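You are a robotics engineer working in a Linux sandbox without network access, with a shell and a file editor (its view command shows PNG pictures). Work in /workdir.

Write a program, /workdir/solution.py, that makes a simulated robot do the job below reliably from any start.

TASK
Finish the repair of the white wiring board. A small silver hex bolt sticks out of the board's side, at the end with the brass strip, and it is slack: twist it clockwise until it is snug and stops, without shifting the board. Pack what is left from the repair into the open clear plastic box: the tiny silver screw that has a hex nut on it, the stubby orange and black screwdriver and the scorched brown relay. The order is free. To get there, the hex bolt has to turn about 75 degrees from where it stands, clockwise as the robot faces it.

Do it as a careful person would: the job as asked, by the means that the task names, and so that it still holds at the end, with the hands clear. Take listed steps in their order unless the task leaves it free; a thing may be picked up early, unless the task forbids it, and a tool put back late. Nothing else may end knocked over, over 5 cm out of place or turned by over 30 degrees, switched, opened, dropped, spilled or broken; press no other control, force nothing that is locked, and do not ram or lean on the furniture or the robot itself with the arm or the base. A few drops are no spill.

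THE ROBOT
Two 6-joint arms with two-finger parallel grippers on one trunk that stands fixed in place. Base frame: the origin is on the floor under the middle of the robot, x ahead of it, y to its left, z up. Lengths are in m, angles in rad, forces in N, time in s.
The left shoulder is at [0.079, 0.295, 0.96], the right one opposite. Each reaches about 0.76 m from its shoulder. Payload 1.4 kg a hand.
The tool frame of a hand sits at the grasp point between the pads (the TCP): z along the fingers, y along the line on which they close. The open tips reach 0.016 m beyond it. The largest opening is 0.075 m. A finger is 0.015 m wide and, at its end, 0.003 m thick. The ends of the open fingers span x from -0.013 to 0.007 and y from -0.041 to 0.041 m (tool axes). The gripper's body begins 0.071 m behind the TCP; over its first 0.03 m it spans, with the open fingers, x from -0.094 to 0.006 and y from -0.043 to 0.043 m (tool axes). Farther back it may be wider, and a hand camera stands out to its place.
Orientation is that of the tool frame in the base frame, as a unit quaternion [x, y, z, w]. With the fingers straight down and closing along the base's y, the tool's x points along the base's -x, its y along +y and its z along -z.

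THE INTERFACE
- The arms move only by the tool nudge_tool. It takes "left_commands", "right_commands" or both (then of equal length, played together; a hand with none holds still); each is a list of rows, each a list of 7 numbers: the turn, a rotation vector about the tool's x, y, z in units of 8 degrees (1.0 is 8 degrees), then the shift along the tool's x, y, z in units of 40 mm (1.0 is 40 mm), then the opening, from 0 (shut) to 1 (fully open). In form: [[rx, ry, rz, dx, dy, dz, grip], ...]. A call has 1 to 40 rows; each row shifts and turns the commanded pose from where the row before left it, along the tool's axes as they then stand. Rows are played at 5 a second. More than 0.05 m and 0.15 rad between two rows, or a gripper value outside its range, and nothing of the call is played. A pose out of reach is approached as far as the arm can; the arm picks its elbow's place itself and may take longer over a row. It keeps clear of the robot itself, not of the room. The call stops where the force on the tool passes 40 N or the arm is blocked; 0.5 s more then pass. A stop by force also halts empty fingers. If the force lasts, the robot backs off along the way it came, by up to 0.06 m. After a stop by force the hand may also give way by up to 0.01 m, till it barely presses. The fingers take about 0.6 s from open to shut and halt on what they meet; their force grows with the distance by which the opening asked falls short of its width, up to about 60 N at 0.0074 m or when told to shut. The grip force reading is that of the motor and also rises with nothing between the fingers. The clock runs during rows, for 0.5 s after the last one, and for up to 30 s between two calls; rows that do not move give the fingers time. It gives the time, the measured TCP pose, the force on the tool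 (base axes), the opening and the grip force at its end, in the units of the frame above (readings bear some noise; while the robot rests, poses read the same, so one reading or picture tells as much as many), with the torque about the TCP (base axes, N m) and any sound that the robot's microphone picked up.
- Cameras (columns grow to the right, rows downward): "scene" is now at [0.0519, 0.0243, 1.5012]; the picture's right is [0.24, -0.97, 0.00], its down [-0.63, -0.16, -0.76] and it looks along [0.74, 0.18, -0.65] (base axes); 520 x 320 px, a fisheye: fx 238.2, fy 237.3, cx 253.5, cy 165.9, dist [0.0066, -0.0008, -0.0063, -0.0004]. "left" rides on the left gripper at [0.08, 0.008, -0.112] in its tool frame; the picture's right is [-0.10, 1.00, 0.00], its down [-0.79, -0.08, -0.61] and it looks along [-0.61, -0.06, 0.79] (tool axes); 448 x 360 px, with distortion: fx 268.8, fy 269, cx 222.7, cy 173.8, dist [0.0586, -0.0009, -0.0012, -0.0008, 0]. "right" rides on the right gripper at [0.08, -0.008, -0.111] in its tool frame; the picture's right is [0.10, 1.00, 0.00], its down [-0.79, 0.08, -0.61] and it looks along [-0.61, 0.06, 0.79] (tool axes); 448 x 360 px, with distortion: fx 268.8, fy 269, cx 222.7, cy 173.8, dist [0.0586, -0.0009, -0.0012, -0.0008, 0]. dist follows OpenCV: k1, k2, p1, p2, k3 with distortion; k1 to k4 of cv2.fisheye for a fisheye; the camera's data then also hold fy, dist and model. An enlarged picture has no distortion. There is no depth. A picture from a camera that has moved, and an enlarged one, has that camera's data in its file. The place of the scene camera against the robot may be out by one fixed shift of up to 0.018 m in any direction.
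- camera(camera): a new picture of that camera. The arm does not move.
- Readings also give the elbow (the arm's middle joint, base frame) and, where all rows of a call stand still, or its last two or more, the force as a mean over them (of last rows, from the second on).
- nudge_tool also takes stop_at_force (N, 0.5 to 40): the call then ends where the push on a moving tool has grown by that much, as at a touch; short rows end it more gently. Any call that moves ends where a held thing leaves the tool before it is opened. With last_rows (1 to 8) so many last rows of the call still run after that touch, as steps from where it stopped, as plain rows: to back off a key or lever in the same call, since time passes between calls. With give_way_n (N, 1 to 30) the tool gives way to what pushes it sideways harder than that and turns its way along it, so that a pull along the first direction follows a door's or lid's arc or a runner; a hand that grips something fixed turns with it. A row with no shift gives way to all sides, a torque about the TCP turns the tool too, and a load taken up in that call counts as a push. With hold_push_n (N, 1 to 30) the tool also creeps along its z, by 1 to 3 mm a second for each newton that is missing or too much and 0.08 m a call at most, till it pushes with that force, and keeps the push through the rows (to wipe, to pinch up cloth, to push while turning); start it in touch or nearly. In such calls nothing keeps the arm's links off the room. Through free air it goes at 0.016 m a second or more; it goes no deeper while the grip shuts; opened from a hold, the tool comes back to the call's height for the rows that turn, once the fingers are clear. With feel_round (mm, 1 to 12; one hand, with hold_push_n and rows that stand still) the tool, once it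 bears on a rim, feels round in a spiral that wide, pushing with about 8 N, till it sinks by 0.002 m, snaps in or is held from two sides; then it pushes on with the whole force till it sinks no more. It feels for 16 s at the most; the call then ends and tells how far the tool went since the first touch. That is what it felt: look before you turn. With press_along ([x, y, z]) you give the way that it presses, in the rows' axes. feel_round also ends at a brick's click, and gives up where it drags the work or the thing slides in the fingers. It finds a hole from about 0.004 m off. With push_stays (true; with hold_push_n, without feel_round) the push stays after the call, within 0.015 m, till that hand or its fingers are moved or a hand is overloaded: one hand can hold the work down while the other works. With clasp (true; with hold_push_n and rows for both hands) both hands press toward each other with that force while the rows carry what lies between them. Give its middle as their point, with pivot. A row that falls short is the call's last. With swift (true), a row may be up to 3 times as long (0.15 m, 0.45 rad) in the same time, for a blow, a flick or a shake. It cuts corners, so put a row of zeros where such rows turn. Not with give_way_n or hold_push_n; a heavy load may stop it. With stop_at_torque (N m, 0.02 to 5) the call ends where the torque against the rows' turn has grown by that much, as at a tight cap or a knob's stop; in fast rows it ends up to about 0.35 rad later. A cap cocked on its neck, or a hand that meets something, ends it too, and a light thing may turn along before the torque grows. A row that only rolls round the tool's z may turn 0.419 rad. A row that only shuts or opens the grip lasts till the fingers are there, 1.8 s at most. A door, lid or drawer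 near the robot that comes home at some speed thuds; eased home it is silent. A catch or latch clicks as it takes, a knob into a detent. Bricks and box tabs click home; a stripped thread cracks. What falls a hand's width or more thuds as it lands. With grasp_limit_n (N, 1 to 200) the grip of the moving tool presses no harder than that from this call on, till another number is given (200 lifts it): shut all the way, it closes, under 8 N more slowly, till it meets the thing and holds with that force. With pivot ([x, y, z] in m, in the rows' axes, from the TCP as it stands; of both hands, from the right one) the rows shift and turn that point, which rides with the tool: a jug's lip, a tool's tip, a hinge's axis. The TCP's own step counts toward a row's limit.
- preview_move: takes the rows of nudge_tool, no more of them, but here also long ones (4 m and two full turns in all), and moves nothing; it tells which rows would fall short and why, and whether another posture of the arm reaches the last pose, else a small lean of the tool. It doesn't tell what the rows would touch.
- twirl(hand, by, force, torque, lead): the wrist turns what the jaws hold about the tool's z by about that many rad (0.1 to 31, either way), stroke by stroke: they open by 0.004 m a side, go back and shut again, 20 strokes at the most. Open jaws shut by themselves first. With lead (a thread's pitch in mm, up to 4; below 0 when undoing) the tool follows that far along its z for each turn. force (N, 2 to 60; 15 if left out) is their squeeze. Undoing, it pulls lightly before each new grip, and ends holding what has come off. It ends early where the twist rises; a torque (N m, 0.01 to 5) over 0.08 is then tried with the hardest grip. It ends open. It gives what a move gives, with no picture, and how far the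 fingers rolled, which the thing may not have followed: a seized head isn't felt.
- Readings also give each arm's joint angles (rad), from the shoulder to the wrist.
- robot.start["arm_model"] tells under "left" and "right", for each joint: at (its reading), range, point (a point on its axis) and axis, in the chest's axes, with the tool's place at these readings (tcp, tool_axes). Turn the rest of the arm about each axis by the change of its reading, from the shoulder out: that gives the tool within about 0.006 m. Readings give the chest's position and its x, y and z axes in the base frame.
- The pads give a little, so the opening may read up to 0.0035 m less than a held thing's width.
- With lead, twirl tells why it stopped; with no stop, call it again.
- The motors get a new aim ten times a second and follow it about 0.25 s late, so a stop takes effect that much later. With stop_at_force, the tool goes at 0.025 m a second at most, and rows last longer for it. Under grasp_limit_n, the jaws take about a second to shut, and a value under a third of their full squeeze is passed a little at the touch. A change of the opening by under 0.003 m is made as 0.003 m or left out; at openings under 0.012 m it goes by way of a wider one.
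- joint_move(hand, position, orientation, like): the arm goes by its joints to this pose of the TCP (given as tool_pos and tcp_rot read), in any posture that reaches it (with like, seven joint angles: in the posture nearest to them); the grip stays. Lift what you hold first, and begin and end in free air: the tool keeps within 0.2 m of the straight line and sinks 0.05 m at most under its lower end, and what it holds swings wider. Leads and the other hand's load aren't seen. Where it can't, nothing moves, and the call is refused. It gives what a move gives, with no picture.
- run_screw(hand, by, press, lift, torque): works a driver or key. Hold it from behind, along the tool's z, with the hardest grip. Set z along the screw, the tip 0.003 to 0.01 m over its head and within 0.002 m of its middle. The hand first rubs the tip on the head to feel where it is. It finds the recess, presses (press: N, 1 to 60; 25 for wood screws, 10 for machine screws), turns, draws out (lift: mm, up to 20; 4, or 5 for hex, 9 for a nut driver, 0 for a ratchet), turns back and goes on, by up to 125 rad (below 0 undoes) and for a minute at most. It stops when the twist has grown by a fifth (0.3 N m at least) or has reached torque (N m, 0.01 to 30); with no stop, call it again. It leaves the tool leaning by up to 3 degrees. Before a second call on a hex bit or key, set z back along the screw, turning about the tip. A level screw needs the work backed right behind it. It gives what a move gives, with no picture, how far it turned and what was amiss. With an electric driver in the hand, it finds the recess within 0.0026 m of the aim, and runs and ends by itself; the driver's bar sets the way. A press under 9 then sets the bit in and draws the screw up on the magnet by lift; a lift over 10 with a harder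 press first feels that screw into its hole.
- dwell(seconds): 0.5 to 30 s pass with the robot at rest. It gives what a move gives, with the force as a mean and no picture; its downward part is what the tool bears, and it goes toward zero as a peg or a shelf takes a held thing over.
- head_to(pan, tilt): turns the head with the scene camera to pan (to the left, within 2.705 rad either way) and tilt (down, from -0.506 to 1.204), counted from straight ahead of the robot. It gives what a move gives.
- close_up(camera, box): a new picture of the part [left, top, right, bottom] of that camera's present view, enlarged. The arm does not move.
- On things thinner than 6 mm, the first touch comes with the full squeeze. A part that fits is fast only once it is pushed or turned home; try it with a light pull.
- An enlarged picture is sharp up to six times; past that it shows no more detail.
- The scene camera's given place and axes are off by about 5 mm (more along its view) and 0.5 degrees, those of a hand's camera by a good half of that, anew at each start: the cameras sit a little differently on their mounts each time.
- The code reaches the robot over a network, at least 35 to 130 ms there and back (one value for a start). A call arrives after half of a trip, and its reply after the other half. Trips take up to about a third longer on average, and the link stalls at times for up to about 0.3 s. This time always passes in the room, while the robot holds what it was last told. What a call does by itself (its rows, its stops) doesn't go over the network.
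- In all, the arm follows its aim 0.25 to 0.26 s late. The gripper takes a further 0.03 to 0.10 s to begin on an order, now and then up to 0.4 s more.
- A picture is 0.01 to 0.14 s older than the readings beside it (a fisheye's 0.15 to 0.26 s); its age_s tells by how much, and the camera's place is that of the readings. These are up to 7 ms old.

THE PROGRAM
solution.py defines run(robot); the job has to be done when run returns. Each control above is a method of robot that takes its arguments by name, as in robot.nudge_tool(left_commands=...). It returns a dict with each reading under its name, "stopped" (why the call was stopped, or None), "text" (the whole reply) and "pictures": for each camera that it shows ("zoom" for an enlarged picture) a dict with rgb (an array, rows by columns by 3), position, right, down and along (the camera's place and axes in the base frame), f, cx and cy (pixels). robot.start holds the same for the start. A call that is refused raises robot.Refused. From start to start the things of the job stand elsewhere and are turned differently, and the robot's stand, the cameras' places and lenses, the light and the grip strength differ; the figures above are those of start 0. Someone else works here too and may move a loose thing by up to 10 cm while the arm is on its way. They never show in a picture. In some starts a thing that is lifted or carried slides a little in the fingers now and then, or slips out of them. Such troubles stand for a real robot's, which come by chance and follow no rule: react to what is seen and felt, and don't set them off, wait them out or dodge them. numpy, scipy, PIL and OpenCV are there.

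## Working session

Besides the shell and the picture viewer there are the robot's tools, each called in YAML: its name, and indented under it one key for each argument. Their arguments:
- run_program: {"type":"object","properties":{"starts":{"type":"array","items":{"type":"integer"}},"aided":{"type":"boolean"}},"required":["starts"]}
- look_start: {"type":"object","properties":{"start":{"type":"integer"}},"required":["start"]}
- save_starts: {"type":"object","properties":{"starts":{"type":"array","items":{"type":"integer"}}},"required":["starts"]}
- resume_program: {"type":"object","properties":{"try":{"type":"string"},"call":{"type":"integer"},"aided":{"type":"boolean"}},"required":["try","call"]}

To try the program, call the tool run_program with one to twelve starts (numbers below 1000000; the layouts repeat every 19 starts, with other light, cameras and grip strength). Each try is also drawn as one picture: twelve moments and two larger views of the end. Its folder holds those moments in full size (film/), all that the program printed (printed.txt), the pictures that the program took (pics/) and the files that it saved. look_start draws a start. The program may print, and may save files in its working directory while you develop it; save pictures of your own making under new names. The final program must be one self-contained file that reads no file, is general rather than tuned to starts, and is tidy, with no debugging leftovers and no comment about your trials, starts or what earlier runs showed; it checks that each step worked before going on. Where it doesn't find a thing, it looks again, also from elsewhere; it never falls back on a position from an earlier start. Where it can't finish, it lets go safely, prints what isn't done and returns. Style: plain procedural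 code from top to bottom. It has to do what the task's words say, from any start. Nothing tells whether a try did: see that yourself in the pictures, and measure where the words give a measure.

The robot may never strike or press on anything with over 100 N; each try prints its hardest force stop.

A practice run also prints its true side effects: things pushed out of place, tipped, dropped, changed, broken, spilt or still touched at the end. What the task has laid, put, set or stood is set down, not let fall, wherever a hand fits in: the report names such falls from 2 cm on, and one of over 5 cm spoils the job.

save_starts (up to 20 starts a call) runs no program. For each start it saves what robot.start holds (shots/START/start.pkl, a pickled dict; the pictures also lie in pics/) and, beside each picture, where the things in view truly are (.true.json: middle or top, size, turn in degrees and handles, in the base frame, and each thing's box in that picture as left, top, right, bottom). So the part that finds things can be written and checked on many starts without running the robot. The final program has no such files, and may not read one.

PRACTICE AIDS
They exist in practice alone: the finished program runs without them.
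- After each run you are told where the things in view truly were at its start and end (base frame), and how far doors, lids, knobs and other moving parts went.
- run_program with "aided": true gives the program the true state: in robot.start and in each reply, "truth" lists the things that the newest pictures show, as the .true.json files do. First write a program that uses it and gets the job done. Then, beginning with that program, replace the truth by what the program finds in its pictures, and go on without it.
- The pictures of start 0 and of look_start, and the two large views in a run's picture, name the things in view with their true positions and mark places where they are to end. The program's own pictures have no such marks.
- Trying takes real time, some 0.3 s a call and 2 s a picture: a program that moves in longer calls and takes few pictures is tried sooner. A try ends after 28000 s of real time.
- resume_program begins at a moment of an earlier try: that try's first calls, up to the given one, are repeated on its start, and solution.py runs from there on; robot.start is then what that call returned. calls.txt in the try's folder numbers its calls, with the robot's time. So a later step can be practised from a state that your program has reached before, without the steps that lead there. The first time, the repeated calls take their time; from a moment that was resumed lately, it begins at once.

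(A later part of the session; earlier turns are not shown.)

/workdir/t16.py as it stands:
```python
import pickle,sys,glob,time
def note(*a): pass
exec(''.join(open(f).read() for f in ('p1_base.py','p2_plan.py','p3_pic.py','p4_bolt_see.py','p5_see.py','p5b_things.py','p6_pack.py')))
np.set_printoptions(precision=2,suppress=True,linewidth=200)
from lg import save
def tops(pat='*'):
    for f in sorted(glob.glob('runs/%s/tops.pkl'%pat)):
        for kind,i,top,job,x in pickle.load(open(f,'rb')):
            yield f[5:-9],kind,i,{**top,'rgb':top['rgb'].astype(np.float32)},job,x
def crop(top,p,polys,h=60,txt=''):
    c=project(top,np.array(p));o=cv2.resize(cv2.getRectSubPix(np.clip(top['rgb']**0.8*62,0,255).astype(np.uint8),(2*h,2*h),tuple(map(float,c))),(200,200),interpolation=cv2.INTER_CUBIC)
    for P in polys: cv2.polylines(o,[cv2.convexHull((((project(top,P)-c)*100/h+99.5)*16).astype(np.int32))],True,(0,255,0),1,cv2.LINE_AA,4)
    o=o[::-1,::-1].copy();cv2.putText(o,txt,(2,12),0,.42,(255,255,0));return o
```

```bash
cd /workdir && cat p6_pack.py p6b_do.py p8_run.py
```

```text
# ---------------------------------------------------------------- planning a grasp and a release

# The point to grip, how far inside the pads' edges it has to lie, the quarter turns at which the fingers may
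# close, how far off these and how far off level they may be, the widths that show that the thing is held, the
# squeeze, and the likeness in a hand's picture from which the thing counts as there and as clearly seen.
GRIPS = {"screwdriver": {"point": (-0.001, 0, 0.0165), "margin": 0.008, "quarters": (0, 2), "skew": 0.2,
                         "slope": 0.45, "widths": (0.02, 0.042), "force": 60, "there": 0.38, "clear": 0.62},
         "relay": {"point": (0, 0, 0.012), "margin": 0.005, "quarters": (0, 1, 2, 3), "skew": 0.2, "slope": 0.2,
                   "widths": (0.017, 0.048), "force": 25, "there": 0.1, "clear": 0.55},
         "screw": {"point": (0, 0, 0.01), "margin": 0.005, "quarters": (0,), "skew": 3.2, "slope": 0.15,
                   "widths": (0.0015, 0.017), "force": 15, "there": 0.2, "clear": 0.25}}
SLACK, RELEASE_GAP = 0.018, 0.007
HIGH, LOW = 0.08, 0.035


def hand_points(opening):
    """Finger points for each of several openings."""
    points = finger_points(0.0)
    return points + np.sign(points) * [0, 0.5, 0] * np.asarray(opening)[..., None, None]


def grasp_of(name, thing, rows):
    """Tool poses round a thing, its points in the tool once the fingers have shut, and its width between them."""
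    quarter, skew, pitch, slope, x, z = rows.T
    yaw = thing["place"][2] + quarter * np.pi / 2
    axes = attitude(yaw + skew, pitch, slope)
    points = np.vstack([part[::len(part) // 19 * 2 + 1] for part, _ in thing["shape"]]) - GRIPS[name]["point"]
    arms = points @ turn(-thing["place"][2] * UP)
    across = (arms @ axes)[..., 1]
    load = arms @ (axes if name == "screw" else attitude(yaw, pitch, slope)) + np.c_[x, 0 * x, z][:, None]
    load[..., 1] -= (load[..., 1].max(1) + load[..., 1].min(1))[:, None] / 2
    middle = np.c_[-x, (across.max(1) + across.min(1)) / 2, -z]
    pos = laid(np.array([GRIPS[name]["point"]]), thing["place"][None])[0] + (axes @ middle[..., None])[..., 0]
    return pos, axes, load, np.ptp(across, axis=1)


def hover_over(job, pos, axes, lift, floor=TABLE):
    """A place above the given one from which the hand's camera has a good view down."""
    eye = pos + axes @ job["eye"]["left"]["pos"]
    return pos + UP * np.maximum(lift, floor + 0.075 + 0.55 * lift - eye[..., 2])[..., None]


def grasp_cost(job, name, rows):
    grip, thing = GRIPS[name], job["things"][name]
    pos, axes, _, width = grasp_of(name, thing, rows)
    quarter, skew, pitch, slope, x, z = rows.T
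    blocks, high = known_blocks(job, name), hover_over(job, pos, axes, HIGH)
    fingers = placed(hand_points(width + SLACK), pos, axes)
    total = 3 * shortfall(fingers[..., 2].min(1) - TABLE, 0.005)
    total += 2 * shortfall(room_distance(job, "left", fingers, blocks[1:]), 0.012)
    total += sum(3 * shortfall(gap, grip["margin"]) for gap in (0.006 - x, TIP - z, (x + 0.02 - z) / 1.4))
    for at, room in ((pos, 0.02), ((pos + high) / 2, 0.03), (high, 0.035)):
        gap = room_distance(job, "left", placed(body_points("left"), at, axes), blocks)
        total += shortfall(gap, room) + 3 * shortfall(gap, room / 2) + arm_cost(job, "left", at, axes) / 2
        total += 0.7 * behind_plate(job, "left", at + axes @ job["eye"]["left"]["pos"], pos)
    total += 0.3 * (slope / grip["slope"]) ** 2 + 0.3 * (skew / grip["skew"]) ** 2
    return total + 0.25 * pitch ** 2 + 0.3 * (quarter % 2)


def release_of(job, load, grip_axes, rows):
    """Tool poses that hold a load just above a spot of the box's floor, turned and tilted from how it lay."""
    x, y, gap, angle, nod, lean = rows.T
    centre, yaw = job["box"]
    level = np.arctan2(-grip_axes[..., 0, 1], grip_axes[..., 1, 1])
    axes = attitude(yaw + angle, nod, lean) @ DOWNWARD @ turn(-level[..., None] * UP) @ grip_axes
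    pos = centre + np.c_[x, y, BOX_BOTTOM + gap] @ turn(-yaw * UP)
    return pos - UP * (load @ np.swapaxes(axes, -1, -2))[..., 2].min(-1)[..., None], axes


def release_cost(job, name, load, grip_axes, rows):
    pos, axes = release_of(job, load, grip_axes, rows)
    x, y, gap, _, nod, lean = rows.T
    fingers = placed(hand_points(np.ptp(load[..., 1], axis=-1) + RELEASE_GAP), pos, axes)
    carried, body = placed(load, pos, axes), placed(body_points("left"), pos, axes)
    inside = np.concatenate([fingers, carried], 1)
    walls = pit_distance(job, inside).min(1)
    total = 2 * shortfall(walls, 0.012) + 3 * shortfall(walls, 0.005)
    total += 3 * shortfall(fingers[..., 2].min(1) - TABLE - BOX_BOTTOM, 0.006)
    walls = np.maximum(pit_distance(job, body), block_distance(body, box_block(job))).min(1)
    total += 2 * shortfall(walls, 0.014)
    blocks = [block for block in known_blocks(job, name) if block_distance(block[0], box_block(job)) > 0]
    total += 2 * shortfall(room_distance(job, "left", body, blocks), 0.025)
    for thing in job["packed"].values():
        room = np.min([block_distance(inside, block) for block in blocks_of(out_of_box(job, thing))], 0).min(1)
        total += 0.3 * shortfall(room, 0.012) + 0.4 * shortfall(room, 0.004)
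    total += sum(3 * shortfall(np.hypot(x - snag[0], y - snag[1]), 0.04) for snag in job["snags"])
    total += arm_cost(job, "left", pos, axes) + arm_cost(job, "left", over_box(job, load, pos, axes), axes)
    lowest = (load @ np.swapaxes(grip_axes, -1, -2))[..., 2]
    fall = carried[..., 2].mean(1) - TABLE - BOX_BOTTOM - lowest.mean(-1) + lowest.min(-1)
    total += 0.15 * (fall / 0.008) ** 2 + 0.15 * (nod ** 2 + lean ** 2)
    return total + (0.0 if job["packed"] else 0.6 * shortfall(np.abs(x), 0.05))


def over_box(job, load, pos, axes):
    """The place above a release at which the load and the fingers are well clear of the rim."""
    lowest = np.minimum(placed(load, pos, axes)[..., 2].min(-1), pos[..., 2] - TIP)
    return hover_over(job, pos + UP * (TABLE + BOX_HEIGHT + 0.025 - lowest)[..., None], axes, 0.0, TABLE + BOX_HEIGHT)


def out_of_box(job, thing):
    """A thing whose place is kept relative to the box, with its place on the table."""
    centre, yaw = job["box"]
    return {**thing, "place": np.append(centre[:2], yaw) + turn(yaw * UP) @ thing["place"]}


def into_box(job, thing):
    """A thing with its place counted from the box's."""
    centre, yaw = job["box"]
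    return {**thing, "place": (thing["place"] - np.append(centre[:2], yaw)) @ turn(yaw * UP)}


def release_bounds(job):
    centre, yaw = job["box"]
    toward = centre - shoulder("left")
    ahead = np.arctan2(toward[1], toward[0]) - yaw
    return [(-0.06, 0.06), (-0.025, 0.025), (0.003, 0.03), (ahead - 2.2, ahead + 2.2), (-0.9, 0.9), (-0.6, 0.6)]


def plan_grasp(job, name):
    """The grasp that suits both the thing's place and the box, and its cost."""
    grip, thing = GRIPS[name], job["things"][name]

    def cost(rows):
        _, axes, load, _ = grasp_of(name, thing, rows[:, :6])
        return grasp_cost(job, name, rows[:, :6]) + release_cost(job, name, load, axes, rows[:, 6:])

    plans = []
    for quarter in grip["quarters"]:
        bounds = [(quarter, quarter), (-grip["skew"], grip["skew"]), (-0.7, 1.0), (-grip["slope"], grip["slope"]),
                  (-0.014, 0.003), (-0.006, 0.013)]
        if search(lambda rows: grasp_cost(job, name, rows), *np.transpose(bounds), job["rng"], 600)[1] < 8:
            plans.append(evolve(cost, bounds + release_bounds(job), job["rng"]))
    row, value = min(plans, key=lambda plan: plan[1], default=(np.zeros(12), np.inf))
    return row[None, :6], value


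def plan_release(job, name, grip_axes, earlier=None):
    """Where and how to set the held thing down in the box; an earlier plan is kept while it is nearly as good."""
    def cost(rows):
        return release_cost(job, name, job["load"]["left"], grip_axes, rows)

    row, value = min((evolve(cost, release_bounds(job), job["rng"]) for _ in range(3)), key=lambda plan: plan[1])
    note('release plan', row * [1000, 1000, 1000, 57.3, 57.3, 57.3], value, *(cost(earlier) if earlier is not None else []))
    if value > 15:
        raise Failed("the hand cannot set the %s down in the box" % name)
    return earlier if earlier is not None and cost(earlier)[0] < value + 0.05 else row[None]


# ---------------------------------------------------------------- packing

def look_down(job, doubt, heights=(TABLE + SCREW_HEAD,)):
    """The left hand's view from above on level planes, after measuring by the table where the hand is."""
    view = look(job, "left")
    view = locate(job, "left", view, doubt) or view
    return [from_above(job, "left", view, height) for height in heights]


def share_seen(top, points, place):
    return sample(top["seen"].astype(np.float32), project(top, laid(points, place[None]))).mean()


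def sight_thing(job, name, doubt, reach):
    """Checks in the hand's picture that a thing is within reach of its place; gives where and how clearly."""
    thing, top = job["things"][name], look_down(job, doubt)[0]
    if name == "screw":
        near = np.linalg.norm(spots_of(top, TABLE + SCREW_HEAD)[..., :2] - thing["place"][:2], axis=-1) < reach
        found = find_screw(top, near, 0)
        place, likeness = (found["place"], found["likeness"]) if found else (thing["place"], 0.0)
    else:
        place, likeness = fit_shape(top, looks_of(top), thing["shape"], thing["place"], np.array([reach, reach, 0.3]),
                                    job["rng"], 900)
    note_sight(job, top, thing["shape"], place, likeness, thing["place"])
    if likeness < GRIPS[name]["there"] * share_seen(top, points_of(thing["shape"]), place):
        raise Failed("the %s is no longer where it was" % name)
    return place, likeness * (np.abs((place - thing["place"]) / [reach, reach, 0.3]).max() < 0.9)


def sight_box(job, whole):
    """Corrects the box's place by its rim: with the whole box in view, or from close above it."""
    top, floor = look_down(job, 0.01 if whole else 0.004, (TABLE + BOX_HEIGHT, TABLE + SCREW_HEAD))
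    centre, yaw = job["box"]
    expected = np.append(centre[:2], yaw)
    if whole:
        near = np.linalg.norm((spots_of(top, TABLE + BOX_HEIGHT) - centre)[..., :2], axis=-1) < 0.12
        place, likeness = find_box(top, near, job["rng"])
    else:
        place, likeness = fit_rim(top, [expected], np.array([0.007, 0.007, 0.02]), job["rng"])
    place[2] = wrapped(place[2], np.pi, yaw - np.pi / 2)
    note_sight(job, top, [(rim_points(0), 0)], place, likeness, expected)
    if likeness > 0.15 and np.abs((place - expected) / [0.02, 0.02, 0.2]).max() < 1:
        job["box"] = np.append(place[:2], TABLE), place[2]
    elif whole or likeness < 0.22 * share_seen(top, rim_points(0.0), place):
        raise Failed("the box is no longer where it was")
    return floor


def sight_packed(job, top):
    """Corrects the places of the larger things that lie in the box."""
    inside = block_distance(spots_of(top, TABLE + SCREW_HEAD), box_block(job)) < 0
    for name in [name for name in job["packed"] if name != "screw"]:
        thing = find_solid(top, name, inside, job["rng"])
        note_packed(job, top, name, thing)
        if thing and thing["likeness"] > GRIPS[name]["clear"]:
            job["packed"][name] = into_box(job, thing)


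def lower(job, pos, axes, heights=(0.0,)):
    """Goes gently down by stages to a true pose, eases off if something stops the hand; gives the height left."""
    for height in heights:
        for _ in range(2):
            move(job, "left", pos + UP * height, axes, tries=1, step=0.008)
            short = true_pose(job, "left")[0] - pos - UP * height
            if np.linalg.norm(short) < 0.0025 or short[2] > 0.009:
                break
        if short[2] > 0.004:
            steer(job, "left", [read_pose(job, "left")], 0.008)
        if short[2] > 0.006:
            break
    return height + short[2]


def holds(job, name):
    low, high = GRIPS[name]["widths"]
    return job["opening"]["left"] == 0 and low < job["reply"]["left_grip_width"] < high


def pick_up(job, name, row):
    """Goes down to a thing in two stages with a look at each, grips it and lifts it."""
    thing = job["things"][name]

    def pose(lift=None):
        pos, axes = (value[0] for value in grasp_of(name, thing, row)[:2])
        return pos if lift is None else hover_over(job, pos, axes, lift), axes

    opening, grip = grasp_of(name, thing, row)[3][0] + SLACK, GRIPS[name]
    set_opening(job, "left", max(opening, 0.055))
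    outline = laid(np.vstack([points_of(thing["shape"]), cuboid(*[(-0.02, 0.02)] * 2, [0])]), thing["place"][None])[0]
    travel(job, "left", *plan_view(job, outline, np.ones(len(outline)), pose(HIGH))[:2])
    thing["place"], likeness = sight_thing(job, name, 0.012, 0.022)
    if likeness < grip["there"]:
        raise Failed("the %s does not show clearly" % name)
    travel(job, "left", *pose(LOW), step=0.02)
    try:
        place, likeness = sight_thing(job, name, 0.005, 0.01)
        if likeness > grip["clear"]:
            thing["place"] = place
        set_opening(job, "left", opening)
        pos, axes = pose()
        move(job, "left", pos + 0.025 * UP, axes, within=0.002, tries=2, step=0.012)
        if lower(job, pos, axes) > 0.009:
            raise Failed("the fingers have met something beside the %s" % name)
        note_truth(job, name, *pose())
        set_opening(job, "left", 0.0, grasp_limit_n=grip["force"])
        note('grip', job["reply"]["left_grip_width"] * 1000)
        if not holds(job, name):
            set_opening(job, "left", opening)
            raise Failed("the fingers have missed the %s" % name)
        job["load"]["left"] = grasp_of(name, thing, row)[2][0]
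        job["held"] = {**job["things"].pop(name), "name": name, "pose": pose()}
    finally:
        move(job, "left", *pose(HIGH), tries=1, step=0.015)


def let_go(job):
    """Opens the fingers just enough to be free of what they hold."""
    set_opening(job, "left", job["reply"]["left_grip_width"] + RELEASE_GAP + 0.002)
    job["robot"].dwell(seconds=0.5)
    job["load"]["left"], job["held"] = NO_LOAD, None


def put_in_box(job):
    """Carries the held thing over the box, looks at the rim, and sets the thing down on the box's floor."""
    held, load = job["held"], job["load"]["left"]
    name, (grip_pos, grip_axes) = held["name"], held["pose"]
    row = plan_release(job, name, grip_axes)

    def pose(above):
        pos, axes = (value[0] for value in release_of(job, load, grip_axes, row))
        return over_box(job, load, pos, axes) if above else pos, axes

    rim = laid(rim_points(0.0), np.append(job["box"][0][:2], job["box"][1])[None])[0]
    travel(job, "left", *plan_view(job, rim, np.ones(len(rim)), pose(True))[:2], step=0.025)
    sight_packed(job, sight_box(job, True))
    row = plan_release(job, name, grip_axes, row)
    travel(job, "left", *pose(True), step=0.02)
    sight_box(job, False)
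    pos, axes = pose(False)
    try:
        move(job, "left", pos + UP * (BOX_HEIGHT + 0.01 - row[0, 2]), axes, within=0.002, step=0.012)
        short = lower(job, pos, axes, (0.028, 0.014, 0.0))
        note_truth(job, name, pos, axes)
        if short > 0.036:
            raise Failed("the hand has met the rim of the box")
        if short > max(0.018 - row[0, 2], 0.008) and len(job["snags"]) < 3:
            job["snags"].append(row[0, :2])
            raise Failed("something in the box is in the way")
        if not holds(job, name):
            raise Failed("the %s has slipped from the fingers" % name)
        let_go(job)
        note_truth(job, name, pos, axes)
        along = axes @ grip_axes.T @ heading(held["place"][2])
        job["packed"][name] = into_box(job, {**held, "place": np.append(pos[:2], np.arctan2(along[1], along[0]))})
    finally:
        move(job, "left", *pose(True), tries=1, step=0.012)


def put_back(job):
    """Sets the held thing down where it was picked up."""
    pos, axes = job["held"]["pose"]
    travel(job, "left", pos + UP * HIGH, axes)
    lower(job, pos, axes, (0.04, 0.02, 0.002))
    let_go(job)
    move(job, "left", pos + UP * HIGH, axes, tries=1)


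def plan_view(job, spots, weights, liked=None):
    """A pose, if possible near a liked one, from which the left camera shows the spots; and how well it shows each."""
    eye, blocks = job["eye"]["left"], known_blocks(job)
    points = np.r_[finger_points(job["reply"]["left_grip_width"]), body_points("left"), job["load"]["left"]]
    free = blur(np.pad(~hidden(job, "left", posed(eye, *true_pose(job, "left")))[20:-20, 20:-20], 20), 10)

    def shown(pos, axes):
        at = (pos + axes @ eye["pos"])[:, None]
        distance = np.linalg.norm(spots - at, axis=-1)
        sharp = np.clip(((at - spots)[..., 2] / distance - 0.45) / 0.2, 0, 1) * np.clip(4 - distance / 0.09, 0, 1)
        return sample(free, project(eye, (spots - pos[:, None]) @ axes)) * sharp * ~behind_plate(job, "left", at, spots)

    def cost(rows):
        pos, axes = rows[:, :3], attitude(*rows[:, 3:].T)
        gap = room_distance(job, "left", placed(points, pos, axes), blocks)
        total = arm_cost(job, "left", pos, axes) + 4 * shortfall(gap, 0.04) - shown(pos, axes) @ weights / weights.sum()
        if liked:
            total += 10 * ((pos - liked[0]) ** 2).sum(1) + 0.3 * ((axes - liked[1]) ** 2).sum((1, 2))
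        return 1 + total

    x, y, _ = np.average(spots, 0, weights)
    bounds = [(x - 0.25, x + 0.25), (y - 0.25, y + 0.25), (TABLE + 0.06, TABLE + 0.24), (-2.8, 3.6), (-0.7, 1.0), (-0.6, 0.6)]
    row = min((evolve(cost, bounds, job["rng"]) for _ in range(3)), key=lambda plan: plan[1])[0]
    pos, axes = row[:3], attitude(*row[3:])
    note('view', row * [1000, 1000, 1000, 57.3, 57.3, 57.3], shown(pos[None], axes[None])[0] @ weights / weights.sum())
    return pos, axes, shown(pos[None], axes[None])[0]


def look_for(job, name):
    """Searches with the hand's camera: where the thing was lost, where the head cannot see, then all round."""
    spots = np.c_[np.mgrid[0.08:0.8:0.02, -0.3:0.85:0.02].reshape(2, -1).T]
    spots = np.insert(spots, 2, TABLE, 1)
    spots = spots[work_area(job, spots) & (np.linalg.norm(spots - job["box"][0], axis=1) < THINGS_RANGE)]
    near = np.exp(-(np.linalg.norm(spots - job["lost"].get(name, job["box"][0]), axis=1) / 0.13) ** 2)
    weights = (0.01 + near) * (0.01 + job["shaded"][map_cells(spots)] + 0.3 * (name in job["lost"]))
    set_opening(job, "left", FULL_OPENING)
    for _ in range(6):
        pos, axes, shown = plan_view(job, spots, weights)
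        weights *= 1 - 0.97 * shown
        travel(job, "left", pos, axes)
        top = look_down(job, 0.012)[0]
        thing = find_thing(job, top, name)
        note_sight(job, top, *((thing["shape"], thing["place"], thing["likeness"]) if thing else (None, None, 0)))
        if thing:
            return thing
    raise Failed("the %s is nowhere to be seen" % name)


def sort_things(job):
    """Books what was seen in the box as packed, and what was seen near it on the table as not packed."""
    for name, thing in list(job["things"].items()):
        gap = block_distance(np.append(thing["place"][:2], TABLE + 0.02), box_block(job))
        if gap < 0:
            job["packed"].setdefault(name, into_box(job, job["things"].pop(name)))
        elif gap < 0.12:
            job["packed"].pop(name, None)
        elif name in job["packed"]:
            del job["things"][name]


def pick_next(job, names):
    """Picks up the first of these things that is easy to get at, or else the easiest."""
    if not any(name in job["things"] for name in names):
        job["tries"][names[0]] += 1
        job["things"][names[0]] = look_for(job, names[0])
        sort_things(job)
    plans = {}
    for name in filter(job["things"].__contains__, names):
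        plans[name] = plan_grasp(job, name)
        note('grasp plan', name, plans[name][0][0] * [1, 57.3, 57.3, 57.3, 1000, 1000], plans[name][1])
        if plans[name][1] < 3.5:
            break
    if plans:
        name = min(plans, key=lambda name: plans[name][1])
        job["tries"][name] += 1
        if plans[name][1] > 14:
            raise Failed("the hand cannot get at the %s" % name)
        pick_up(job, name, plans[name][0])


def pack_things(job):
    """Packs one thing after another, with a fresh survey before each and after the last."""
    for _ in range(24):
        try:
            park(job, "left")
            survey(job)
            sort_things(job)
            names = [name for name in SHAPES if name not in job["packed"] and job["tries"][name] < 6]
            if not job["held"] and not names:
                break
            if not job["held"]:
                pick_next(job, sorted(names, key=lambda name: job["tries"][name] // 2))
            if job["held"]:
                put_in_box(job)
        except Failed as trouble:
            print("Trying again, as", trouble)
            job["reply"] = job["robot"].dwell(seconds=1.5)
            if job["held"] and not holds(job, job["held"]["name"]):
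                job["lost"][job["held"]["name"]] = true_pose(job, "left")[0] * [1, 1, 0] + TABLE * UP
                job["load"]["left"], job["held"] = NO_LOAD, None
    if job["held"]:
        put_back(job)
    park(job, "left")


# ---------------------------------------------------------------- the job

def report(job):
    """Prints what is not done."""
    undone = ["the %s is not in the box" % name for name in SHAPES if name not in job["packed"]]
    if not job["snug"]:
        undone.append("the bolt is not known to be snug, it has turned by %.0f degrees" % np.degrees(job["turned"]))
    if "board before" in job and np.linalg.norm(job["board"][0] - job["board before"][0]) > 0.006:
        undone.append("the board has not stayed in its place")
    print("Not done: " + "; ".join(undone) + "." if undone else "The bolt is snug and the three things are in the box.")


def run(robot):
    job = {"robot": robot, "reply": robot.start, "rng": np.random.default_rng(0), "eye": {}, "head": None,
           "opening": dict.fromkeys(SIDE, FULL_OPENING), "load": dict.fromkeys(SIDE, NO_LOAD),
           "error": dict.fromkeys(SIDE, (np.zeros(3), np.eye(3))), "clutter": np.ones(MAP_SHAPE),
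           "things": {}, "packed": {}, "snags": [], "lost": {}, "held": None, "tries": dict.fromkeys(SHAPES, 0),
           "turned": 0.0, "snug": False}
    job["command"] = {hand: read_pose(job, hand) for hand in SIDE}
    try:
        for hand in SIDE:
            set_up_hand(job, hand)
            park(job, hand)
        if PACK: pack_things(job)
        if BOLT: tighten_bolt(job)
        survey(job)
        sort_things(job)
    except (Failed, robot.Refused) as trouble:
        print("Giving up, as", trouble)
    report(job)
```

```bash
cd /workdir && cat p5b_things.py dev.py; cat t25.py; ls runs/016_start12 runs/016_start12/film; cat runs/016_start12/printed.txt
```

```text
# ---------------------------------------------------------------- finding the things

def lathed(height, *profile):
    """Points on a round body that lies along x, from its radii at places along it."""
    angles = np.linspace(0, 2 * np.pi, 14, endpoint=False)
    return np.array([[x, radius * np.cos(a), height + radius * np.sin(a)] for x, radius in profile for a in angles])


def cuboid(xs, ys, zs):
    return np.array([[x, y, z] for x in xs for y in ys for z in zs])


def relay_shape(width, height):
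    return [(cuboid((-0.0175, 0, 0.0175), (-width / 2, 0, width / 2), (0, height)), (0, 1, 0, 0)),
            (cuboid((0.0175, 0.0245), (0.003 - width / 2, width / 2 - 0.003), (0.003, height - 0.003)),
             (0, -0.3, 0.85, 0))]


# Each way that a thing can rest, as convex parts with how orange, brown, shiny and grey they look.
SHAPES = {
    "screwdriver": [[(lathed(0.0165, (-0.022, 0.011), (-0.0195, 0.0155), (-0.014, 0.017)), (1, 0, 0, 0)),
                     (lathed(0.0165, (-0.014, 0.017), (-0.003, 0.0175), (0.018, 0.0125)), (-0.3, -0.1, 0, 0.3)),
                     (lathed(0.0165, (0.018, 0.0125), (0.025, 0.0145), (0.03, 0.012)), (1, 0, 0, 0)),
                     (lathed(0.0165, (0.03, 0.003), (0.054, 0.003)), (0, 0, 1.5, 0)),
                     (lathed(0.0165, (0.054, 0.003), (0.073, 0.001)), (0, 0, 0, 0))]],
    "relay": [relay_shape(0.028, 0.022), relay_shape(0.022, 0.028),
              [(cuboid((-0.014, 0, 0.014), (-0.011, 0.011), (0, 0.038)), (0, 1, 0, 0))]],
    "screw": [[(lathed(0.0, (0.0, 0.0055), (0.014, 0.0055))[:, ::-1], (0, 0, 1, 0))]]}
SCREW_HEAD = 0.012


def points_of(shape):
    return np.vstack([points for points, _ in shape])


def from_head(top):
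    return top["pos"][2] > TABLE + 0.5


def thin_light(rgb, size):
    """By how much, in the logarithm, things narrower than the size are lighter than their surroundings."""
    return cv2.morphologyEx(np.log(blur(rgb[..., 2], 0.6) + 0.4), cv2.MORPH_TOPHAT, disc(size))


def looks_of(top):
    """How orange, brown, shiny and grey each cell looks, from -1 to 1; zero where it is not seen."""
    warmth, hue = hues(top["rgb"])
    light = np.log(top["rgb"][..., :2].sum(2) + 0.1)
    glare = np.clip((np.log(top["rgb"][..., 2] + 0.1) - 0.1) / 0.5, 0, 1)
    warm = np.minimum((warmth - 0.2 + 0.15 * glare) / 0.08, (0.3 - np.abs(hue - 0.34)) / 0.06)
    shiny = np.minimum(cv2.dilate(thin_light(top["rgb"], 13), disc(3)) / 0.2 - 1, (0.15 - warmth) / 0.08)
    brown = np.maximum(np.minimum(warm, (1.7 - light) / 0.2), glare * (warmth < 0.25) - 1)
    orange = np.maximum(np.minimum(warm, (light - 0.8) / 0.3), glare - 1)
    looks = np.dstack([orange, brown, shiny, (0.17 - np.abs(warmth)) / 0.08])
    return (np.clip(looks, -1, 1) * top["seen"][..., None]).astype(np.float32)


def paint(canvas, outlines, shape, order):
    """Draws a thing's parts from far to near, inside a margin that must not look like it."""
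    margin = -0.4 * np.max([look for _, look in shape], 0) * [1, 1, 0, 0]
    hulls = [cv2.convexHull(outline) for outline in outlines]
    cv2.polylines(canvas, hulls, True, margin.tolist(), 7, shift=4)
    for i in order:
        cv2.fillConvexPoly(canvas, hulls[i], shape[i][1], shift=4)


def fit_shape(top, looks, shape, guess, span, rng, count):
    """The place near a guess where a thing's painted likeness fits the picture best, and how well."""
    corners = project(top, laid(points_of(shape), guess + span * cuboid((-1, 1), (-1, 1), np.linspace(-1, 1, 9))))
    low, high = corners.min((0, 1)).astype(int) - 6, corners.max((0, 1)).astype(int) + 6
    patch = cv2.warpAffine(looks, np.c_[np.eye(2), -low], tuple((high - low).tolist()))
    middles = np.array([points.mean(0) for points, _ in shape])

    def cost(places):
        outlines = [((project(top, laid(points, places)) - low) * 16).astype(np.int32) for points, _ in shape]
        orders = np.argsort(-np.linalg.norm(laid(middles, places) - top["pos"], axis=-1))
        values = []
        for order, *parts in zip(orders, *outlines):
            canvas = np.zeros_like(patch)
            paint(canvas, parts, shape, order)
            values.append(-np.vdot(canvas, patch) / cv2.norm(canvas, cv2.NORM_L1))
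        return np.array(values)

    place, value = search(cost, guess - span, guess + span, rng, count, 9)
    return place, -value


def find_solid(top, name, area, rng):
    """The screwdriver or the relay among the warm patches of an area that are not part of something blue."""
    looks, shapes = looks_of(top), SHAPES[name]
    blue = ~grow(hues(top["rgb"])[0] > -0.28, 9)
    patches = (blur(looks[..., int(name == "relay")], 1.5) > 0.3) & area & (ndimage.distance_transform_edt(~blue) > 40)
    _, _, stats, middles = cv2.connectedComponentsWithStats(patches.astype(np.uint8))
    spots = on_level(top, middles[1:][stats[1:, 4] > (250 if name == "relay" else 100)], TABLE + 0.018)
    anchors = [points[:, 0].mean() for points, look in shapes[0] if max(look[:2]) > 0]
    rough = [fit_shape(top, looks, shapes[0], spot * [1, 1, 0] - anchor * heading(yaw) + yaw * UP,
                       np.array([0.009, 0.009, 0.45]), rng, 48)
             for spot in spots for anchor in anchors for yaw in np.arange(8) * np.pi / 4]
    rough = [place for place, likeness in sorted(rough, key=lambda fit: -fit[1]) if likeness > 0.25]
    guesses = rough[:3] if name == "screwdriver" else [place + k * np.pi / 2 * UP for place in rough[:1] for k in range(4)]
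    found = [(shape, *fit_shape(top, looks, shape, guess, np.array([0.008, 0.008, 0.3]), rng, 300))
             for shape in shapes for guess in guesses]
    shape, place, likeness = max(found, key=lambda one: one[2] + 0.04 * (one[0] is shapes[0]), default=(None, None, 0))
    note(name, np.array([f[2] for f in found]) * 100)
    return {"shape": shape, "place": place, "likeness": likeness} if likeness > 0.42 else None


def find_screw(top, area, alone):
    """The screw, as a small light disc with an edge all round that, if asked for, stands alone on the dark table."""
    light = np.log(blur(top["rgb"].min(2), 0.6) + 0.3)

    def shifted(by):
        return cv2.warpAffine(light, np.c_[np.eye(2), by[:2]], light.shape[::-1])

    edges = np.sort([shifted(4.2 * heading(a)) - shifted(7.5 * heading(a)) for a in np.arange(16) * np.pi / 8], 0)
    inside = ndimage.distance_transform_edt(np.pad(top["seen"], 1))[1:-1, 1:-1] > 9.5
    score = blur(edges[:8].mean(0), 0.7) * (area & inside)
    if alone:
        even = cv2.medianBlur(np.clip(50 * np.log(top["rgb"] + 0.3) + 100, 0, 255).astype(np.uint8), 7) / 50 - 2
        ring = cv2.circle(np.zeros((33, 33), np.uint8), (16, 16), 13, 1, 5)
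        around = cv2.dilate(np.where(top["seen"], even.mean(2), 0), ring)
        score *= blur(even.min(2), 2.5) - around - np.maximum(around - 0.9, 0) > alone
    row, column = np.unravel_index(score.argmax(), score.shape)
    note('screw', score.max(), (score * (cv2.circle(np.ones(score.shape), (int(column), int(row)), 20, 0, -1))).max())
    place = np.append(on_level(top, np.array([column, row]), TABLE + SCREW_HEAD)[:2], 0)
    return {"shape": SHAPES["screw"][0], "place": place, "likeness": score.max()} if score.max() > 0.2 else None


def rim_points(margin):
    """Points round the rim of the box, moved outward by the margin."""
    angles = (np.arange(24) + 0.5) * np.pi / 12
    outward = np.c_[np.cos(angles), np.sin(angles)]
    corners = np.sign(outward) * (BOX_HALF - BOX_CORNER) + outward * (BOX_CORNER + margin)
    ring = np.r_[corners, corners[:1]]
    length = np.r_[0, np.cumsum(np.linalg.norm(np.diff(ring, axis=0), axis=1))]
    flat = np.array([np.interp(np.linspace(0, length[-1], 70, endpoint=False), length, values) for values in ring.T])
    return np.insert(flat.T, 2, BOX_HEIGHT, 1)


def fit_rim(top, guesses, span, rng):
    """The place near one of the guesses where a thin light rim shows best with the table behind it, and how well."""
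    light = np.log(blur(top["rgb"].mean(2), 0.7) + 0.3)
    layers = np.dstack([light, colourless(top)]).astype(np.float32)
    rings = [rim_points(margin) for margin in (-0.01, -0.004, -0.0015, 0.0025)]
    haziest = 0.8 if from_head(top) else 2.0

    def cost(places, guess):
        inner, first, second, outer = (sample(layers, project(top, laid(ring, places))) for ring in rings)
        ridge = np.maximum(first, second)[..., 0] - np.maximum(inner, outer)[..., 0]
        edge, shown = second[..., 0] - outer[..., 0], second[..., 1] * outer[..., 1]
        fit = ((np.tanh(ridge / 0.12) + np.tanh(edge / 0.3)) * shown).mean(1) / 2
        haze = np.percentile(np.where(inner[..., 1] > 0.5, inner[..., 0], 0.5), 35, axis=1)
        return np.abs(haze - np.clip(haze, 0.2, haziest)) + 0.015 * (((places - guess) / span) ** 2).sum(1) - fit

    place, value = min((search(lambda places: cost(places, guess), guess - span, guess + span, rng, 700)
                        for guess in guesses), key=lambda one: one[1], default=(None, 0.0))
    return place, -value


def colourless(top):
    rgb = blur(top["rgb"], 1.0)
    return ~grow(~top["seen"] | (np.ptp(rgb, axis=2) > 0.35 * rgb.mean(2) + 0.1), 5)


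def find_box(top, area, rng):
    """The place of the clear box in an area of a view from above, and how well its rim fits there."""
    rim = blur(np.tanh(thin_light(top["rgb"], 11) / 0.15) * colourless(top), 2.0)[::3, ::3]
    level, yaws, scores = TABLE + BOX_HEIGHT, np.arange(0, np.pi, 0.07), []
    scale = top["f"] / (top["pos"][2] - level) / 3
    for yaw in yaws:
        pattern = np.zeros((81, 81), np.float32)
        for margin, weight in ((-0.012, -0.5), (-0.002, 1.0), (0.007, -0.7)):
            cells = np.round(40 + scale * rim_points(margin) @ turn(-yaw * UP)).astype(int)
            pattern[cells[:, 0], cells[:, 1]] = weight
        scores.append(np.where(area[::3, ::3], cv2.filter2D(rim, -1, pattern), -99))
    best = np.max(scores, 0)
    peaks = np.argwhere((best == cv2.dilate(best, disc(11))) & (best > -99))
    peaks = peaks[np.argsort(-best[tuple(peaks.T)])[:12]]
    guesses = np.c_[on_level(top, 3.0 * peaks[:, ::-1], level)[:, :2], yaws[np.argmax(scores, 0)[tuple(peaks.T)]]]
    return fit_rim(top, guesses, np.array([0.007, 0.007, 0.08]), rng)


# ---------------------------------------------------------------- the survey

HEAD_AIMS = [(0.3, 0.98), (0.1, 0.9), (0.55, 1.05)]
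THINGS_RANGE = 0.42


def spots_of(top, height=TABLE):
    """Where each cell of a view from above lies on a level plane."""
    return on_level(top, np.moveaxis(np.indices(top["seen"].shape)[::-1], 0, -1), height)


def covered(top, solids):
    """The cells of a view that convex solids hide."""
    mask = np.zeros(top["seen"].shape, np.uint8)
    for solid in solids:
        cv2.fillConvexPoly(mask, cv2.convexHull(project(top, solid).astype(np.int32)), 1)
    return mask > 0


def corners_of(block):
    centre, yaw, half = block
    return centre + (half * cuboid((-1, 1), (-1, 1), (-1, 1))) @ turn(-yaw * UP)


def work_area(job, spots):
    """The part of the table beside the board that the left hand can get at."""
    head, yaw = job["board"]
    beside = ((spots - head) @ turn(yaw * UP))[..., :2].min(-1) > 0.03
    return beside & (np.linalg.norm((spots - shoulder("left"))[..., :2], axis=-1) < 0.78)


def find_thing(job, top, name):
    """One of the three things in a view from above, near the box and leaving out what the others hide."""
    others = [block for other, thing in job["things"].items() if other != name for block in blocks_of(thing)]
    top = {**top, "seen": top["seen"] & ~covered(top, map(corners_of, others))}
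    spots = spots_of(top)
    area = work_area(job, spots) & (np.linalg.norm(spots - job["box"][0], axis=-1) < THINGS_RANGE)
    if name != "screw":
        return find_solid(top, name, area, job["rng"])
    area &= ~covered(top, map(corners_of, board_blocks(job)[1:] + [box_block(job)]))
    return find_screw(top, area, 0.22 if from_head(top) else 0.1)


def map_table(job):
    """The table from above with the board's and the box's places, turning the head elsewhere if need be."""
    for pan, tilt in HEAD_AIMS:
        if job["head"] != (pan, tilt):
            job["robot"].head_to(pan=pan, tilt=tilt)
            job["head"] = pan, tilt
        views = [take(job, "scene", (x, y), 100) for y in (110, 200) for x in (130, 220, 310, 400)]
        try:
            if "eye lift" not in job:
                job["eye lift"] = find_board(stitch(views), job["rng"])[1]
            top = stitch([{**view, "pos": view["pos"] + job["eye lift"] * UP} for view in views])
            place = find_board(top, job["rng"])[0]
        except Failed:
            continue
        job["board"] = np.append(place[:2], TABLE + BOARD_THICKNESS / 2), place[2]
        place, likeness = find_box(top, work_area(job, spots_of(top)), job["rng"])
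        note('survey', job["eye lift"] * 1000, np.r_[job["board"][0][:2] * 1000, np.degrees(job["board"][1])], 'box', place * [1000, 1000, 57.3], likeness)
        if likeness > 0.4:
            yaw = wrapped(place[2], np.pi, job["box"][1] - np.pi / 2) if "box" in job else place[2]
            job["box"] = np.append(place[:2], TABLE), yaw
            return top
    raise Failed("the head's camera does not show both the wiring board and the clear box")


def survey(job):
    """Finds the board, the box, the things and all else that is on the table."""
    top = map_table(job)
    job["things"] = {}
    for name in SHAPES:
        thing = None if job["held"] and job["held"]["name"] == name else find_thing(job, top, name)
        if thing:
            job["things"][name] = thing
    note('things', *[x for n, t in job["things"].items() for x in (n, t["place"] * [1000, 1000, 57.3], t["likeness"])])
    note_survey(job, top)
    spots = spots_of(top)
    shaded = behind_plate(job, "left", top["pos"], spots) | ~top["seen"]
    known = covered(top, map(corners_of, known_blocks(job)[1:]))
    table = block_distance(spots - 0.02 * UP, board_blocks(job)[0]) < -0.01
    things, lines = standing_out(top)
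    things &= table & ~grow(known, 21) & ~grow(shaded, 31)
    job["clutter"] = MAP_CELL * (ndimage.distance_transform_edt(~things) - ndimage.distance_transform_edt(things))
    job["bare"] = table & ~grow(known | shaded | things, 9)
    job["lines"] = [blur(lines & job["bare"], 4.5) * 3.2, blur(lines & job["bare"], 1.3) * 1.25]
    job["shaded"] = shaded
# ---- dev wrapper
import pickle, time
BOLT=__BOLT__
LOG=[];TAG=[''];TIMES={}
def note(*a): a[0]=='way' and a[1]<3 or a[0] in('board','screwdriver','relay','screw','view','mount') or print(*[np.round(x).astype(int) if isinstance(x,np.ndarray) else round(float(x),2) if isinstance(x,(float,np.floating)) else x for x in a])
B0=[]
def note_bolt(job,swing,flats,stroke,gain,turned,offset):
    R=turn(job['board'][1]*UP);b=truth('hex bolt')
    if b: B0.append(np.array(b['centre']))
    print('sw %.0f fl %.0f st %.0f gain %.1f sum %.1f off'%tuple(np.degrees([swing,flats%SIXTH,stroke,gain,turned])),(offset@R*1000).round(1),*((b['now'],((B0[-1]-B0[0])@R*1000).round()) if b else ()))
def note_rehearsal(job,offsets,errors,aside):
    R=turn(job['board'][1]*UP);print('  reh',*[(x@R*1000).round(1) for x in (*offsets,errors[0]-errors[1])],round(aside*1000,1))
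NM={'screwdriver':'stubby screwdriver','relay':'scorched relay','screw':'spare screw with nut'}
SHOTS=[];VERB=[1]
def _pic(top): return np.clip(top['rgb']**0.8*62,0,255).astype(np.uint8)*np.where(top['seen'],1,0.55)[...,None]
def note_survey(job,top):
    _keep('survey',job,top,None)
    o=_pic(top).astype(np.uint8).copy()
    for P in [laid(p,t['place'][None])[0] for t in job['things'].values() for p,_ in t['shape']]+[laid(rim_points(0),np.r_[job['box'][0][:2],job['box'][1]][None])[0]]:
        cv2.polylines(o,[cv2.convexHull((project(top,P)*16).astype(np.int32))],True,(0,255,0),1,cv2.LINE_AA,4)
    c=project(top,(job['box'][0]+job['board'][0]+0.2*heading(job['board'][1]))/2+0.18*heading(job['board'][1]+1.57))
    cv2.imwrite('survey%02d.jpg'%len(LOG),o[::-1,::-1,::-1]);SHOTS.append(cv2.resize(cv2.getRectSubPix(o,(560,560),tuple(map(float,c))),(300,300),interpolation=cv2.INTER_AREA)[::-1,::-1])
TOPS=[]
def _keep(kind,job,top,x):
    import copy
    TOPS.append((kind,len(LOG)-1,{**top,'rgb':top['rgb'].astype(np.float16)},copy.deepcopy({k:job[k] for k in('board','box','things','packed','error','eye','held') if k in job}),x))
MOVES=[]
def note_move(job,hand,goal,wanted,now,lead):
    at=read_pose(job,hand);MOVES.append((len(LOG)-1,hand,at[0]-goal,wanted-now,lead,joints_of(hand,*at)[0]-wanted))
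def note_sight(job,top,shape,place,likeness,was=None):
    _keep('sight',job,top,(shape,None if place is None else place.copy(),likeness));note(' saw',likeness,*([(place-was)*[1000,1000,57.3]] if was is not None and place is not None else []))
    o=_pic(top).astype(np.uint8).copy();c=project(top,true_pose(job,'left')[0]*[1,1,0]+[0,0,0.72])
    if place is not None:
        for p,_ in shape:
            P=project(top,laid(p,place[None])[0]);cv2.polylines(o,[cv2.convexHull((P*16).astype(np.int32))],True,(0,255,0),1,cv2.LINE_AA,4);c=P.mean(0)
    o=cv2.getRectSubPix(o,(300,300),tuple(map(float,c)))[::-1,::-1].copy();cv2.putText(o,'%d: %.2f'%(len(LOG),likeness),(3,15),0,0.5,(255,255,0));SHOTS.append(o)
def note_packed(job,top,name,thing):
    _keep('packed',job,top,name);was=out_of_box(job,job['packed'][name])
    if thing: note_sight(job,top,thing['shape'],thing['place'],thing['likeness'],was['place'])
    else: note_sight(job,top,was['shape'],was['place'],0.0)
def note_truth(job,name,pos,axes):
    P,A=true_pose(job,'left');print('  at',((P-pos)*1000).round(1),np.degrees(turn_vector(A@axes.T)).round(),job['reply']['left_force'],job['reply']['left_grip_width'],'#%d'%len(LOG))
def tag(t): TAG[0]=t
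class Rec:
    def __init__(s,r): s.r=r;s.start=r.start;s.Refused=r.Refused;s.last=r.start;LOG.append(('start','start',{},r.start,None))
    def __getattr__(s,n):
        def f(**kw):
            t=time.time();r=getattr(s.r,n)(**kw);TIMES[n]=TIMES.get(n,0)+time.time()-t;r['real']=time.time()-t
            if 'left_tool_pos' in r: s.last=r
            LOG.append((TAG[0],n,kw,{k:v for k,v in r.items() if k!='text' or n=='preview_move' or r['stopped']},{k:v for k,v in s.last.items() if k not in('pictures','text','truth','arm_model')}));return r
        return f
def truth(n):
    for e in LOG[::-1]:
        for t in e[3].get('truth',[]):
            if t['name']==n: return t
np.set_printoptions(precision=4,suppress=True,linewidth=200)
_run=run
def run(robot):
    t=time.time()
    try: _run(Rec(robot))
    finally:
        if SHOTS: cv2.imwrite('shots.jpg',np.vstack([np.hstack((SHOTS+[SHOTS[0]*0]*6)[i:i+6]) for i in range(0,len(SHOTS),6)])[...,::-1])
        pickle.dump(LOG,open('log.pkl','wb'));pickle.dump(TOPS,open('tops.pkl','wb'));pickle.dump(MOVES,open('moves.pkl','wb'));print('real s',round(time.time()-t),{k[:5]:round(v) for k,v in TIMES.items()})
exec(open('t16.py').read())
rng=np.random.default_rng(1)
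last=None
for run,kind,i,top,job,x in tops(sys.argv[1]):
    if kind=='survey':
        o=[np.r_[p*[1000,1000,57.3],h*1000] for p,h in (find_board(top,rng) for _ in range(3))]
        print(run,i,np.array(o).round(1).tolist())
runs/016_start12:
calls.txt
film
film.png
log.pkl
moves.pkl
pics
printed.txt
shots.jpg
solution.py
survey116.jpg
survey152.jpg
survey161.jpg
survey23.jpg
survey249.jpg
survey41.jpg
survey79.jpg
tops.pkl

runs/016_start12/film:
00_0s.png
01_28s.png
02_54s.png
03_88s.png
04_114s.png
05_153s.png
06_188s.png
07_244s.png
08_293s.png
09_368s.png
10_438s.png
11_538s.png
survey 1.89 [ 313 -181    4] box [538   4  85] 0.74
things screwdriver [545 223 251] 0.71 relay [652 178 261] 0.85 screw [443 230   0] 0.82
grasp plan screwdriver [ 0  1 33  2 -1  8] 0.6
locate [92 92 92] [ 5 -3  3] [0 1 0]
 saw 0.66 [-2  3  7]
locate [92 92 92] [ 5 -2  3] [0 1 0]
 saw -0.08 [  2 -10 -17]
Trying again, as the screwdriver is no longer where it was
survey 1.89 [ 313 -181    4] box [538   4  85] 0.74
things screwdriver [596 165 239] 0.74 relay [651 178 262] 0.78 screw [443 230   0] 0.83
grasp plan screwdriver [ 2 -4 24 -5 -1  9] 0.88
locate [95 95 95] [ 3 -7  2] [ 0  2 -1]
 saw 0.68 [0 1 2]
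locate [93 93 93] [ 4 -7  1] [ 0  2 -1]
 saw 0.73 [-2  2  3]
  at [ 0.3 -1.2  0.3] [-0. -0.  0.] [0.4, -0.4, 1.1] 0.0521 #51
grip 34.0
release plan [ -35   -1    4 -164   24   -6] 0.59
locate [88 88 88] [ 2 -4  3] [1 1 0]
 saw 0.5 [0 2 1]
release plan [ -35   -1    5 -164   22   -6] 0.56 0.58
locate [87 87 87] [-1 -1  4] [4 2 3]
 saw 0.16 [-1  1  0]
  at [ 2.6 -3.4 13.8] [-1. -1.  0.] [5.1, -2.1, 0.0] 0.034 #66
  at [ 2.4 -3.4 13.8] [-1. -1.  0.] [0.2, -0.4, 0.1] 0.043 #68
survey 1.89 [ 313 -180    4] box [542   4  83] 0.67
things screwdriver [545 -37 279] 0.62 relay [652 178 262] 0.85 screw [443 230   0] 0.81
grasp plan relay [ 1  0 30  0  1 11] 0.52
locate [82 82 82] [ 2 -5  3] [0 2 0]
 saw 0.88 [ 0  1 -1]
locate [94 94 94] [ 3 -6  0] [0 2 0]
 saw 0.88 [ 1 -1  1]
  at [-1.9  1.  -1.2] [0. 0. 0.] [0.0, 0.4, 4.2] 0.0601 #89
grip 41.4
release plan [ 30   3   3 -87  -1   8] 0.15
locate [98 99 99] [ 0 -7 -2] [ 1  1 -1]
 saw 0.34 [ 0 -1 -2]
 saw 0.47 [  2 -14  -3]
release plan [ 30   3   3 -87  -1   8] 0.15 0.15
locate [104 104 104] [ 0 -7 -2] [ 1  1 -1]
 saw 0.27 [1 1 0]
  at [-0.8  0.7 -1.4] [-0. -0. -0.] [-2.4, 0.6, 1.5] 0.0414 #103
  at [-0.7  0.9 -1.7] [-0. -0. -0.] [-4.7, 2.3, 1.1] 0.0504 #105
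survey 1.89 [ 313 -181    4] box [540   4  84] 0.66
things screwdriver [545 -34 283] 0.61 screw [443 230   0] 0.83
grasp plan screw [  0 -17   8   0   1  11] 0.52
locate [98 98 98] [ 3 -4  2] [0 1 0]
 saw 0.76 [1 2 0]
locate [99 99 99] [ 3 -5  2] [0 1 0]
 saw 0.5 [-1  0  0]
  at [ 0.6 -0.7  0.2] [-0. -0. -0.] [-0.6, 0.8, 2.9] 0.0283 #126
grip 9.2
release plan [ 40  -8  10 -83  27  -4] 0.48
locate [99 99 99] [ 1 -3 -2] [ 1  1 -1]
 saw 0.51 [ 0  6 -1]
 saw 0.49 [  1 -14  -3]
 saw 0.0
release plan [ 41  -8  10 -82  27  -4] 0.48 0.48
locate [93 93 93] [ 0 -5 -3] [ 0  1 -2]
 saw 0.33 [ 2 -6  0]
  at [ 0.3 -0.8 -0.7] [ 0. -0.  0.] [-0.5, 1.5, 1.3] 0.0092 #139
  at [ 0.4 -0.6 -0.7] [ 0. -0.  0.] [-1.8, 0.4, 1.4] 0.0183 #141
survey 1.89 [ 313 -181    4] box [542   6  84] 0.68
things screwdriver [546 -33 289] 0.6
survey 1.89 [ 313 -181    4] box [542   6  84] 0.68
things screwdriver [545 -34 289] 0.61
swing plan [ 37 -68 -62] 3.78
bolt seen 0.01 [-1 -9  0] 0.67
bolt seen 0.01 [2 1 8] 0.9
bolt seen 0.01 [2 2 7] 0.87
  reh [ -4.3  -0.4 -10.5] [-1.9 -1.7 -5.4] [ 0.5 -0.7  1.4] 0.3
  reh [2.3 0.2 1.1] [1.2 1.  0.7] [-0.  -0.5  1.8] 0.8
sw 0 fl 0 st 16 gain 15.3 sum 15.3 off [1.  0.1 0.7]
bolt seen 0.01 [-1  0 -6] 0.75
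bolt seen 0.01 [-2 -1 -9] 0.73
  reh [-0.8 -0.6  5.2] [2.8 1.  7.9] [1.1 0.7 2.9] 6.4
  reh [-1.  0. -0.] [-1.7  0.1  1.4] [0.7 1.  3.2] 1.1
sw -44 fl 15 st 16 gain 15.4 sum 30.7 off [-1.6 -0.1  0.7]
  reh [ 0.3 -1.4 -2.1] [-0.7  1.5  0.9] [0.2 0.6 2.4] 0.4
sw -29 fl 31 st 16 gain 15.1 sum 45.9 off [-1.4  0.2  0.6]
  reh [ 0.3 -1.3 -2.1] [0.3 1.5 0.4] [ 0.3 -0.1  1.9] 1.2
sw -13 fl 47 st 16 gain 16.2 sum 62.0 off [-1.4  0.1  0.6]
  reh [-2.  -1.8 -1.5] [2.5 1.6 1.5] [ 0.5 -0.3  1.8] 1.3
  reh [0.1 0.6 1.2] [0.  0.5 0.8] [-0.1 -0.4  2.3] 0.3
sw 3 fl 0 st 16 gain 12.6 sum 74.7 off [ 0.5 -0.3  0.9]
bolt seen 0.01 [-1  0 -7] 0.8
bolt seen 0.01 [-2 -1 -9] 0.77
  reh [-0.6 -0.2  6.4] [2.7 1.8 9.5] [1.  1.2 2.8] 7.3
  reh [ 0.1 -0.9 -0.4] [-0.3 -1.3  0.1] [0.9 0.6 3.3] 0.8
sw -54 fl 59 st 7 gain -0.6 sum 74.1 off [-0.1  0.2  0.5]
survey 1.89 [ 300 -174    5] box [542   6  84] 0.68
things screwdriver [546 -33 289] 0.61
Not done: the board has not stayed in its place.
real s 1396 {'nudge': 1218, 'close': 60, 'head_': 1, 'dwell': 7}
```

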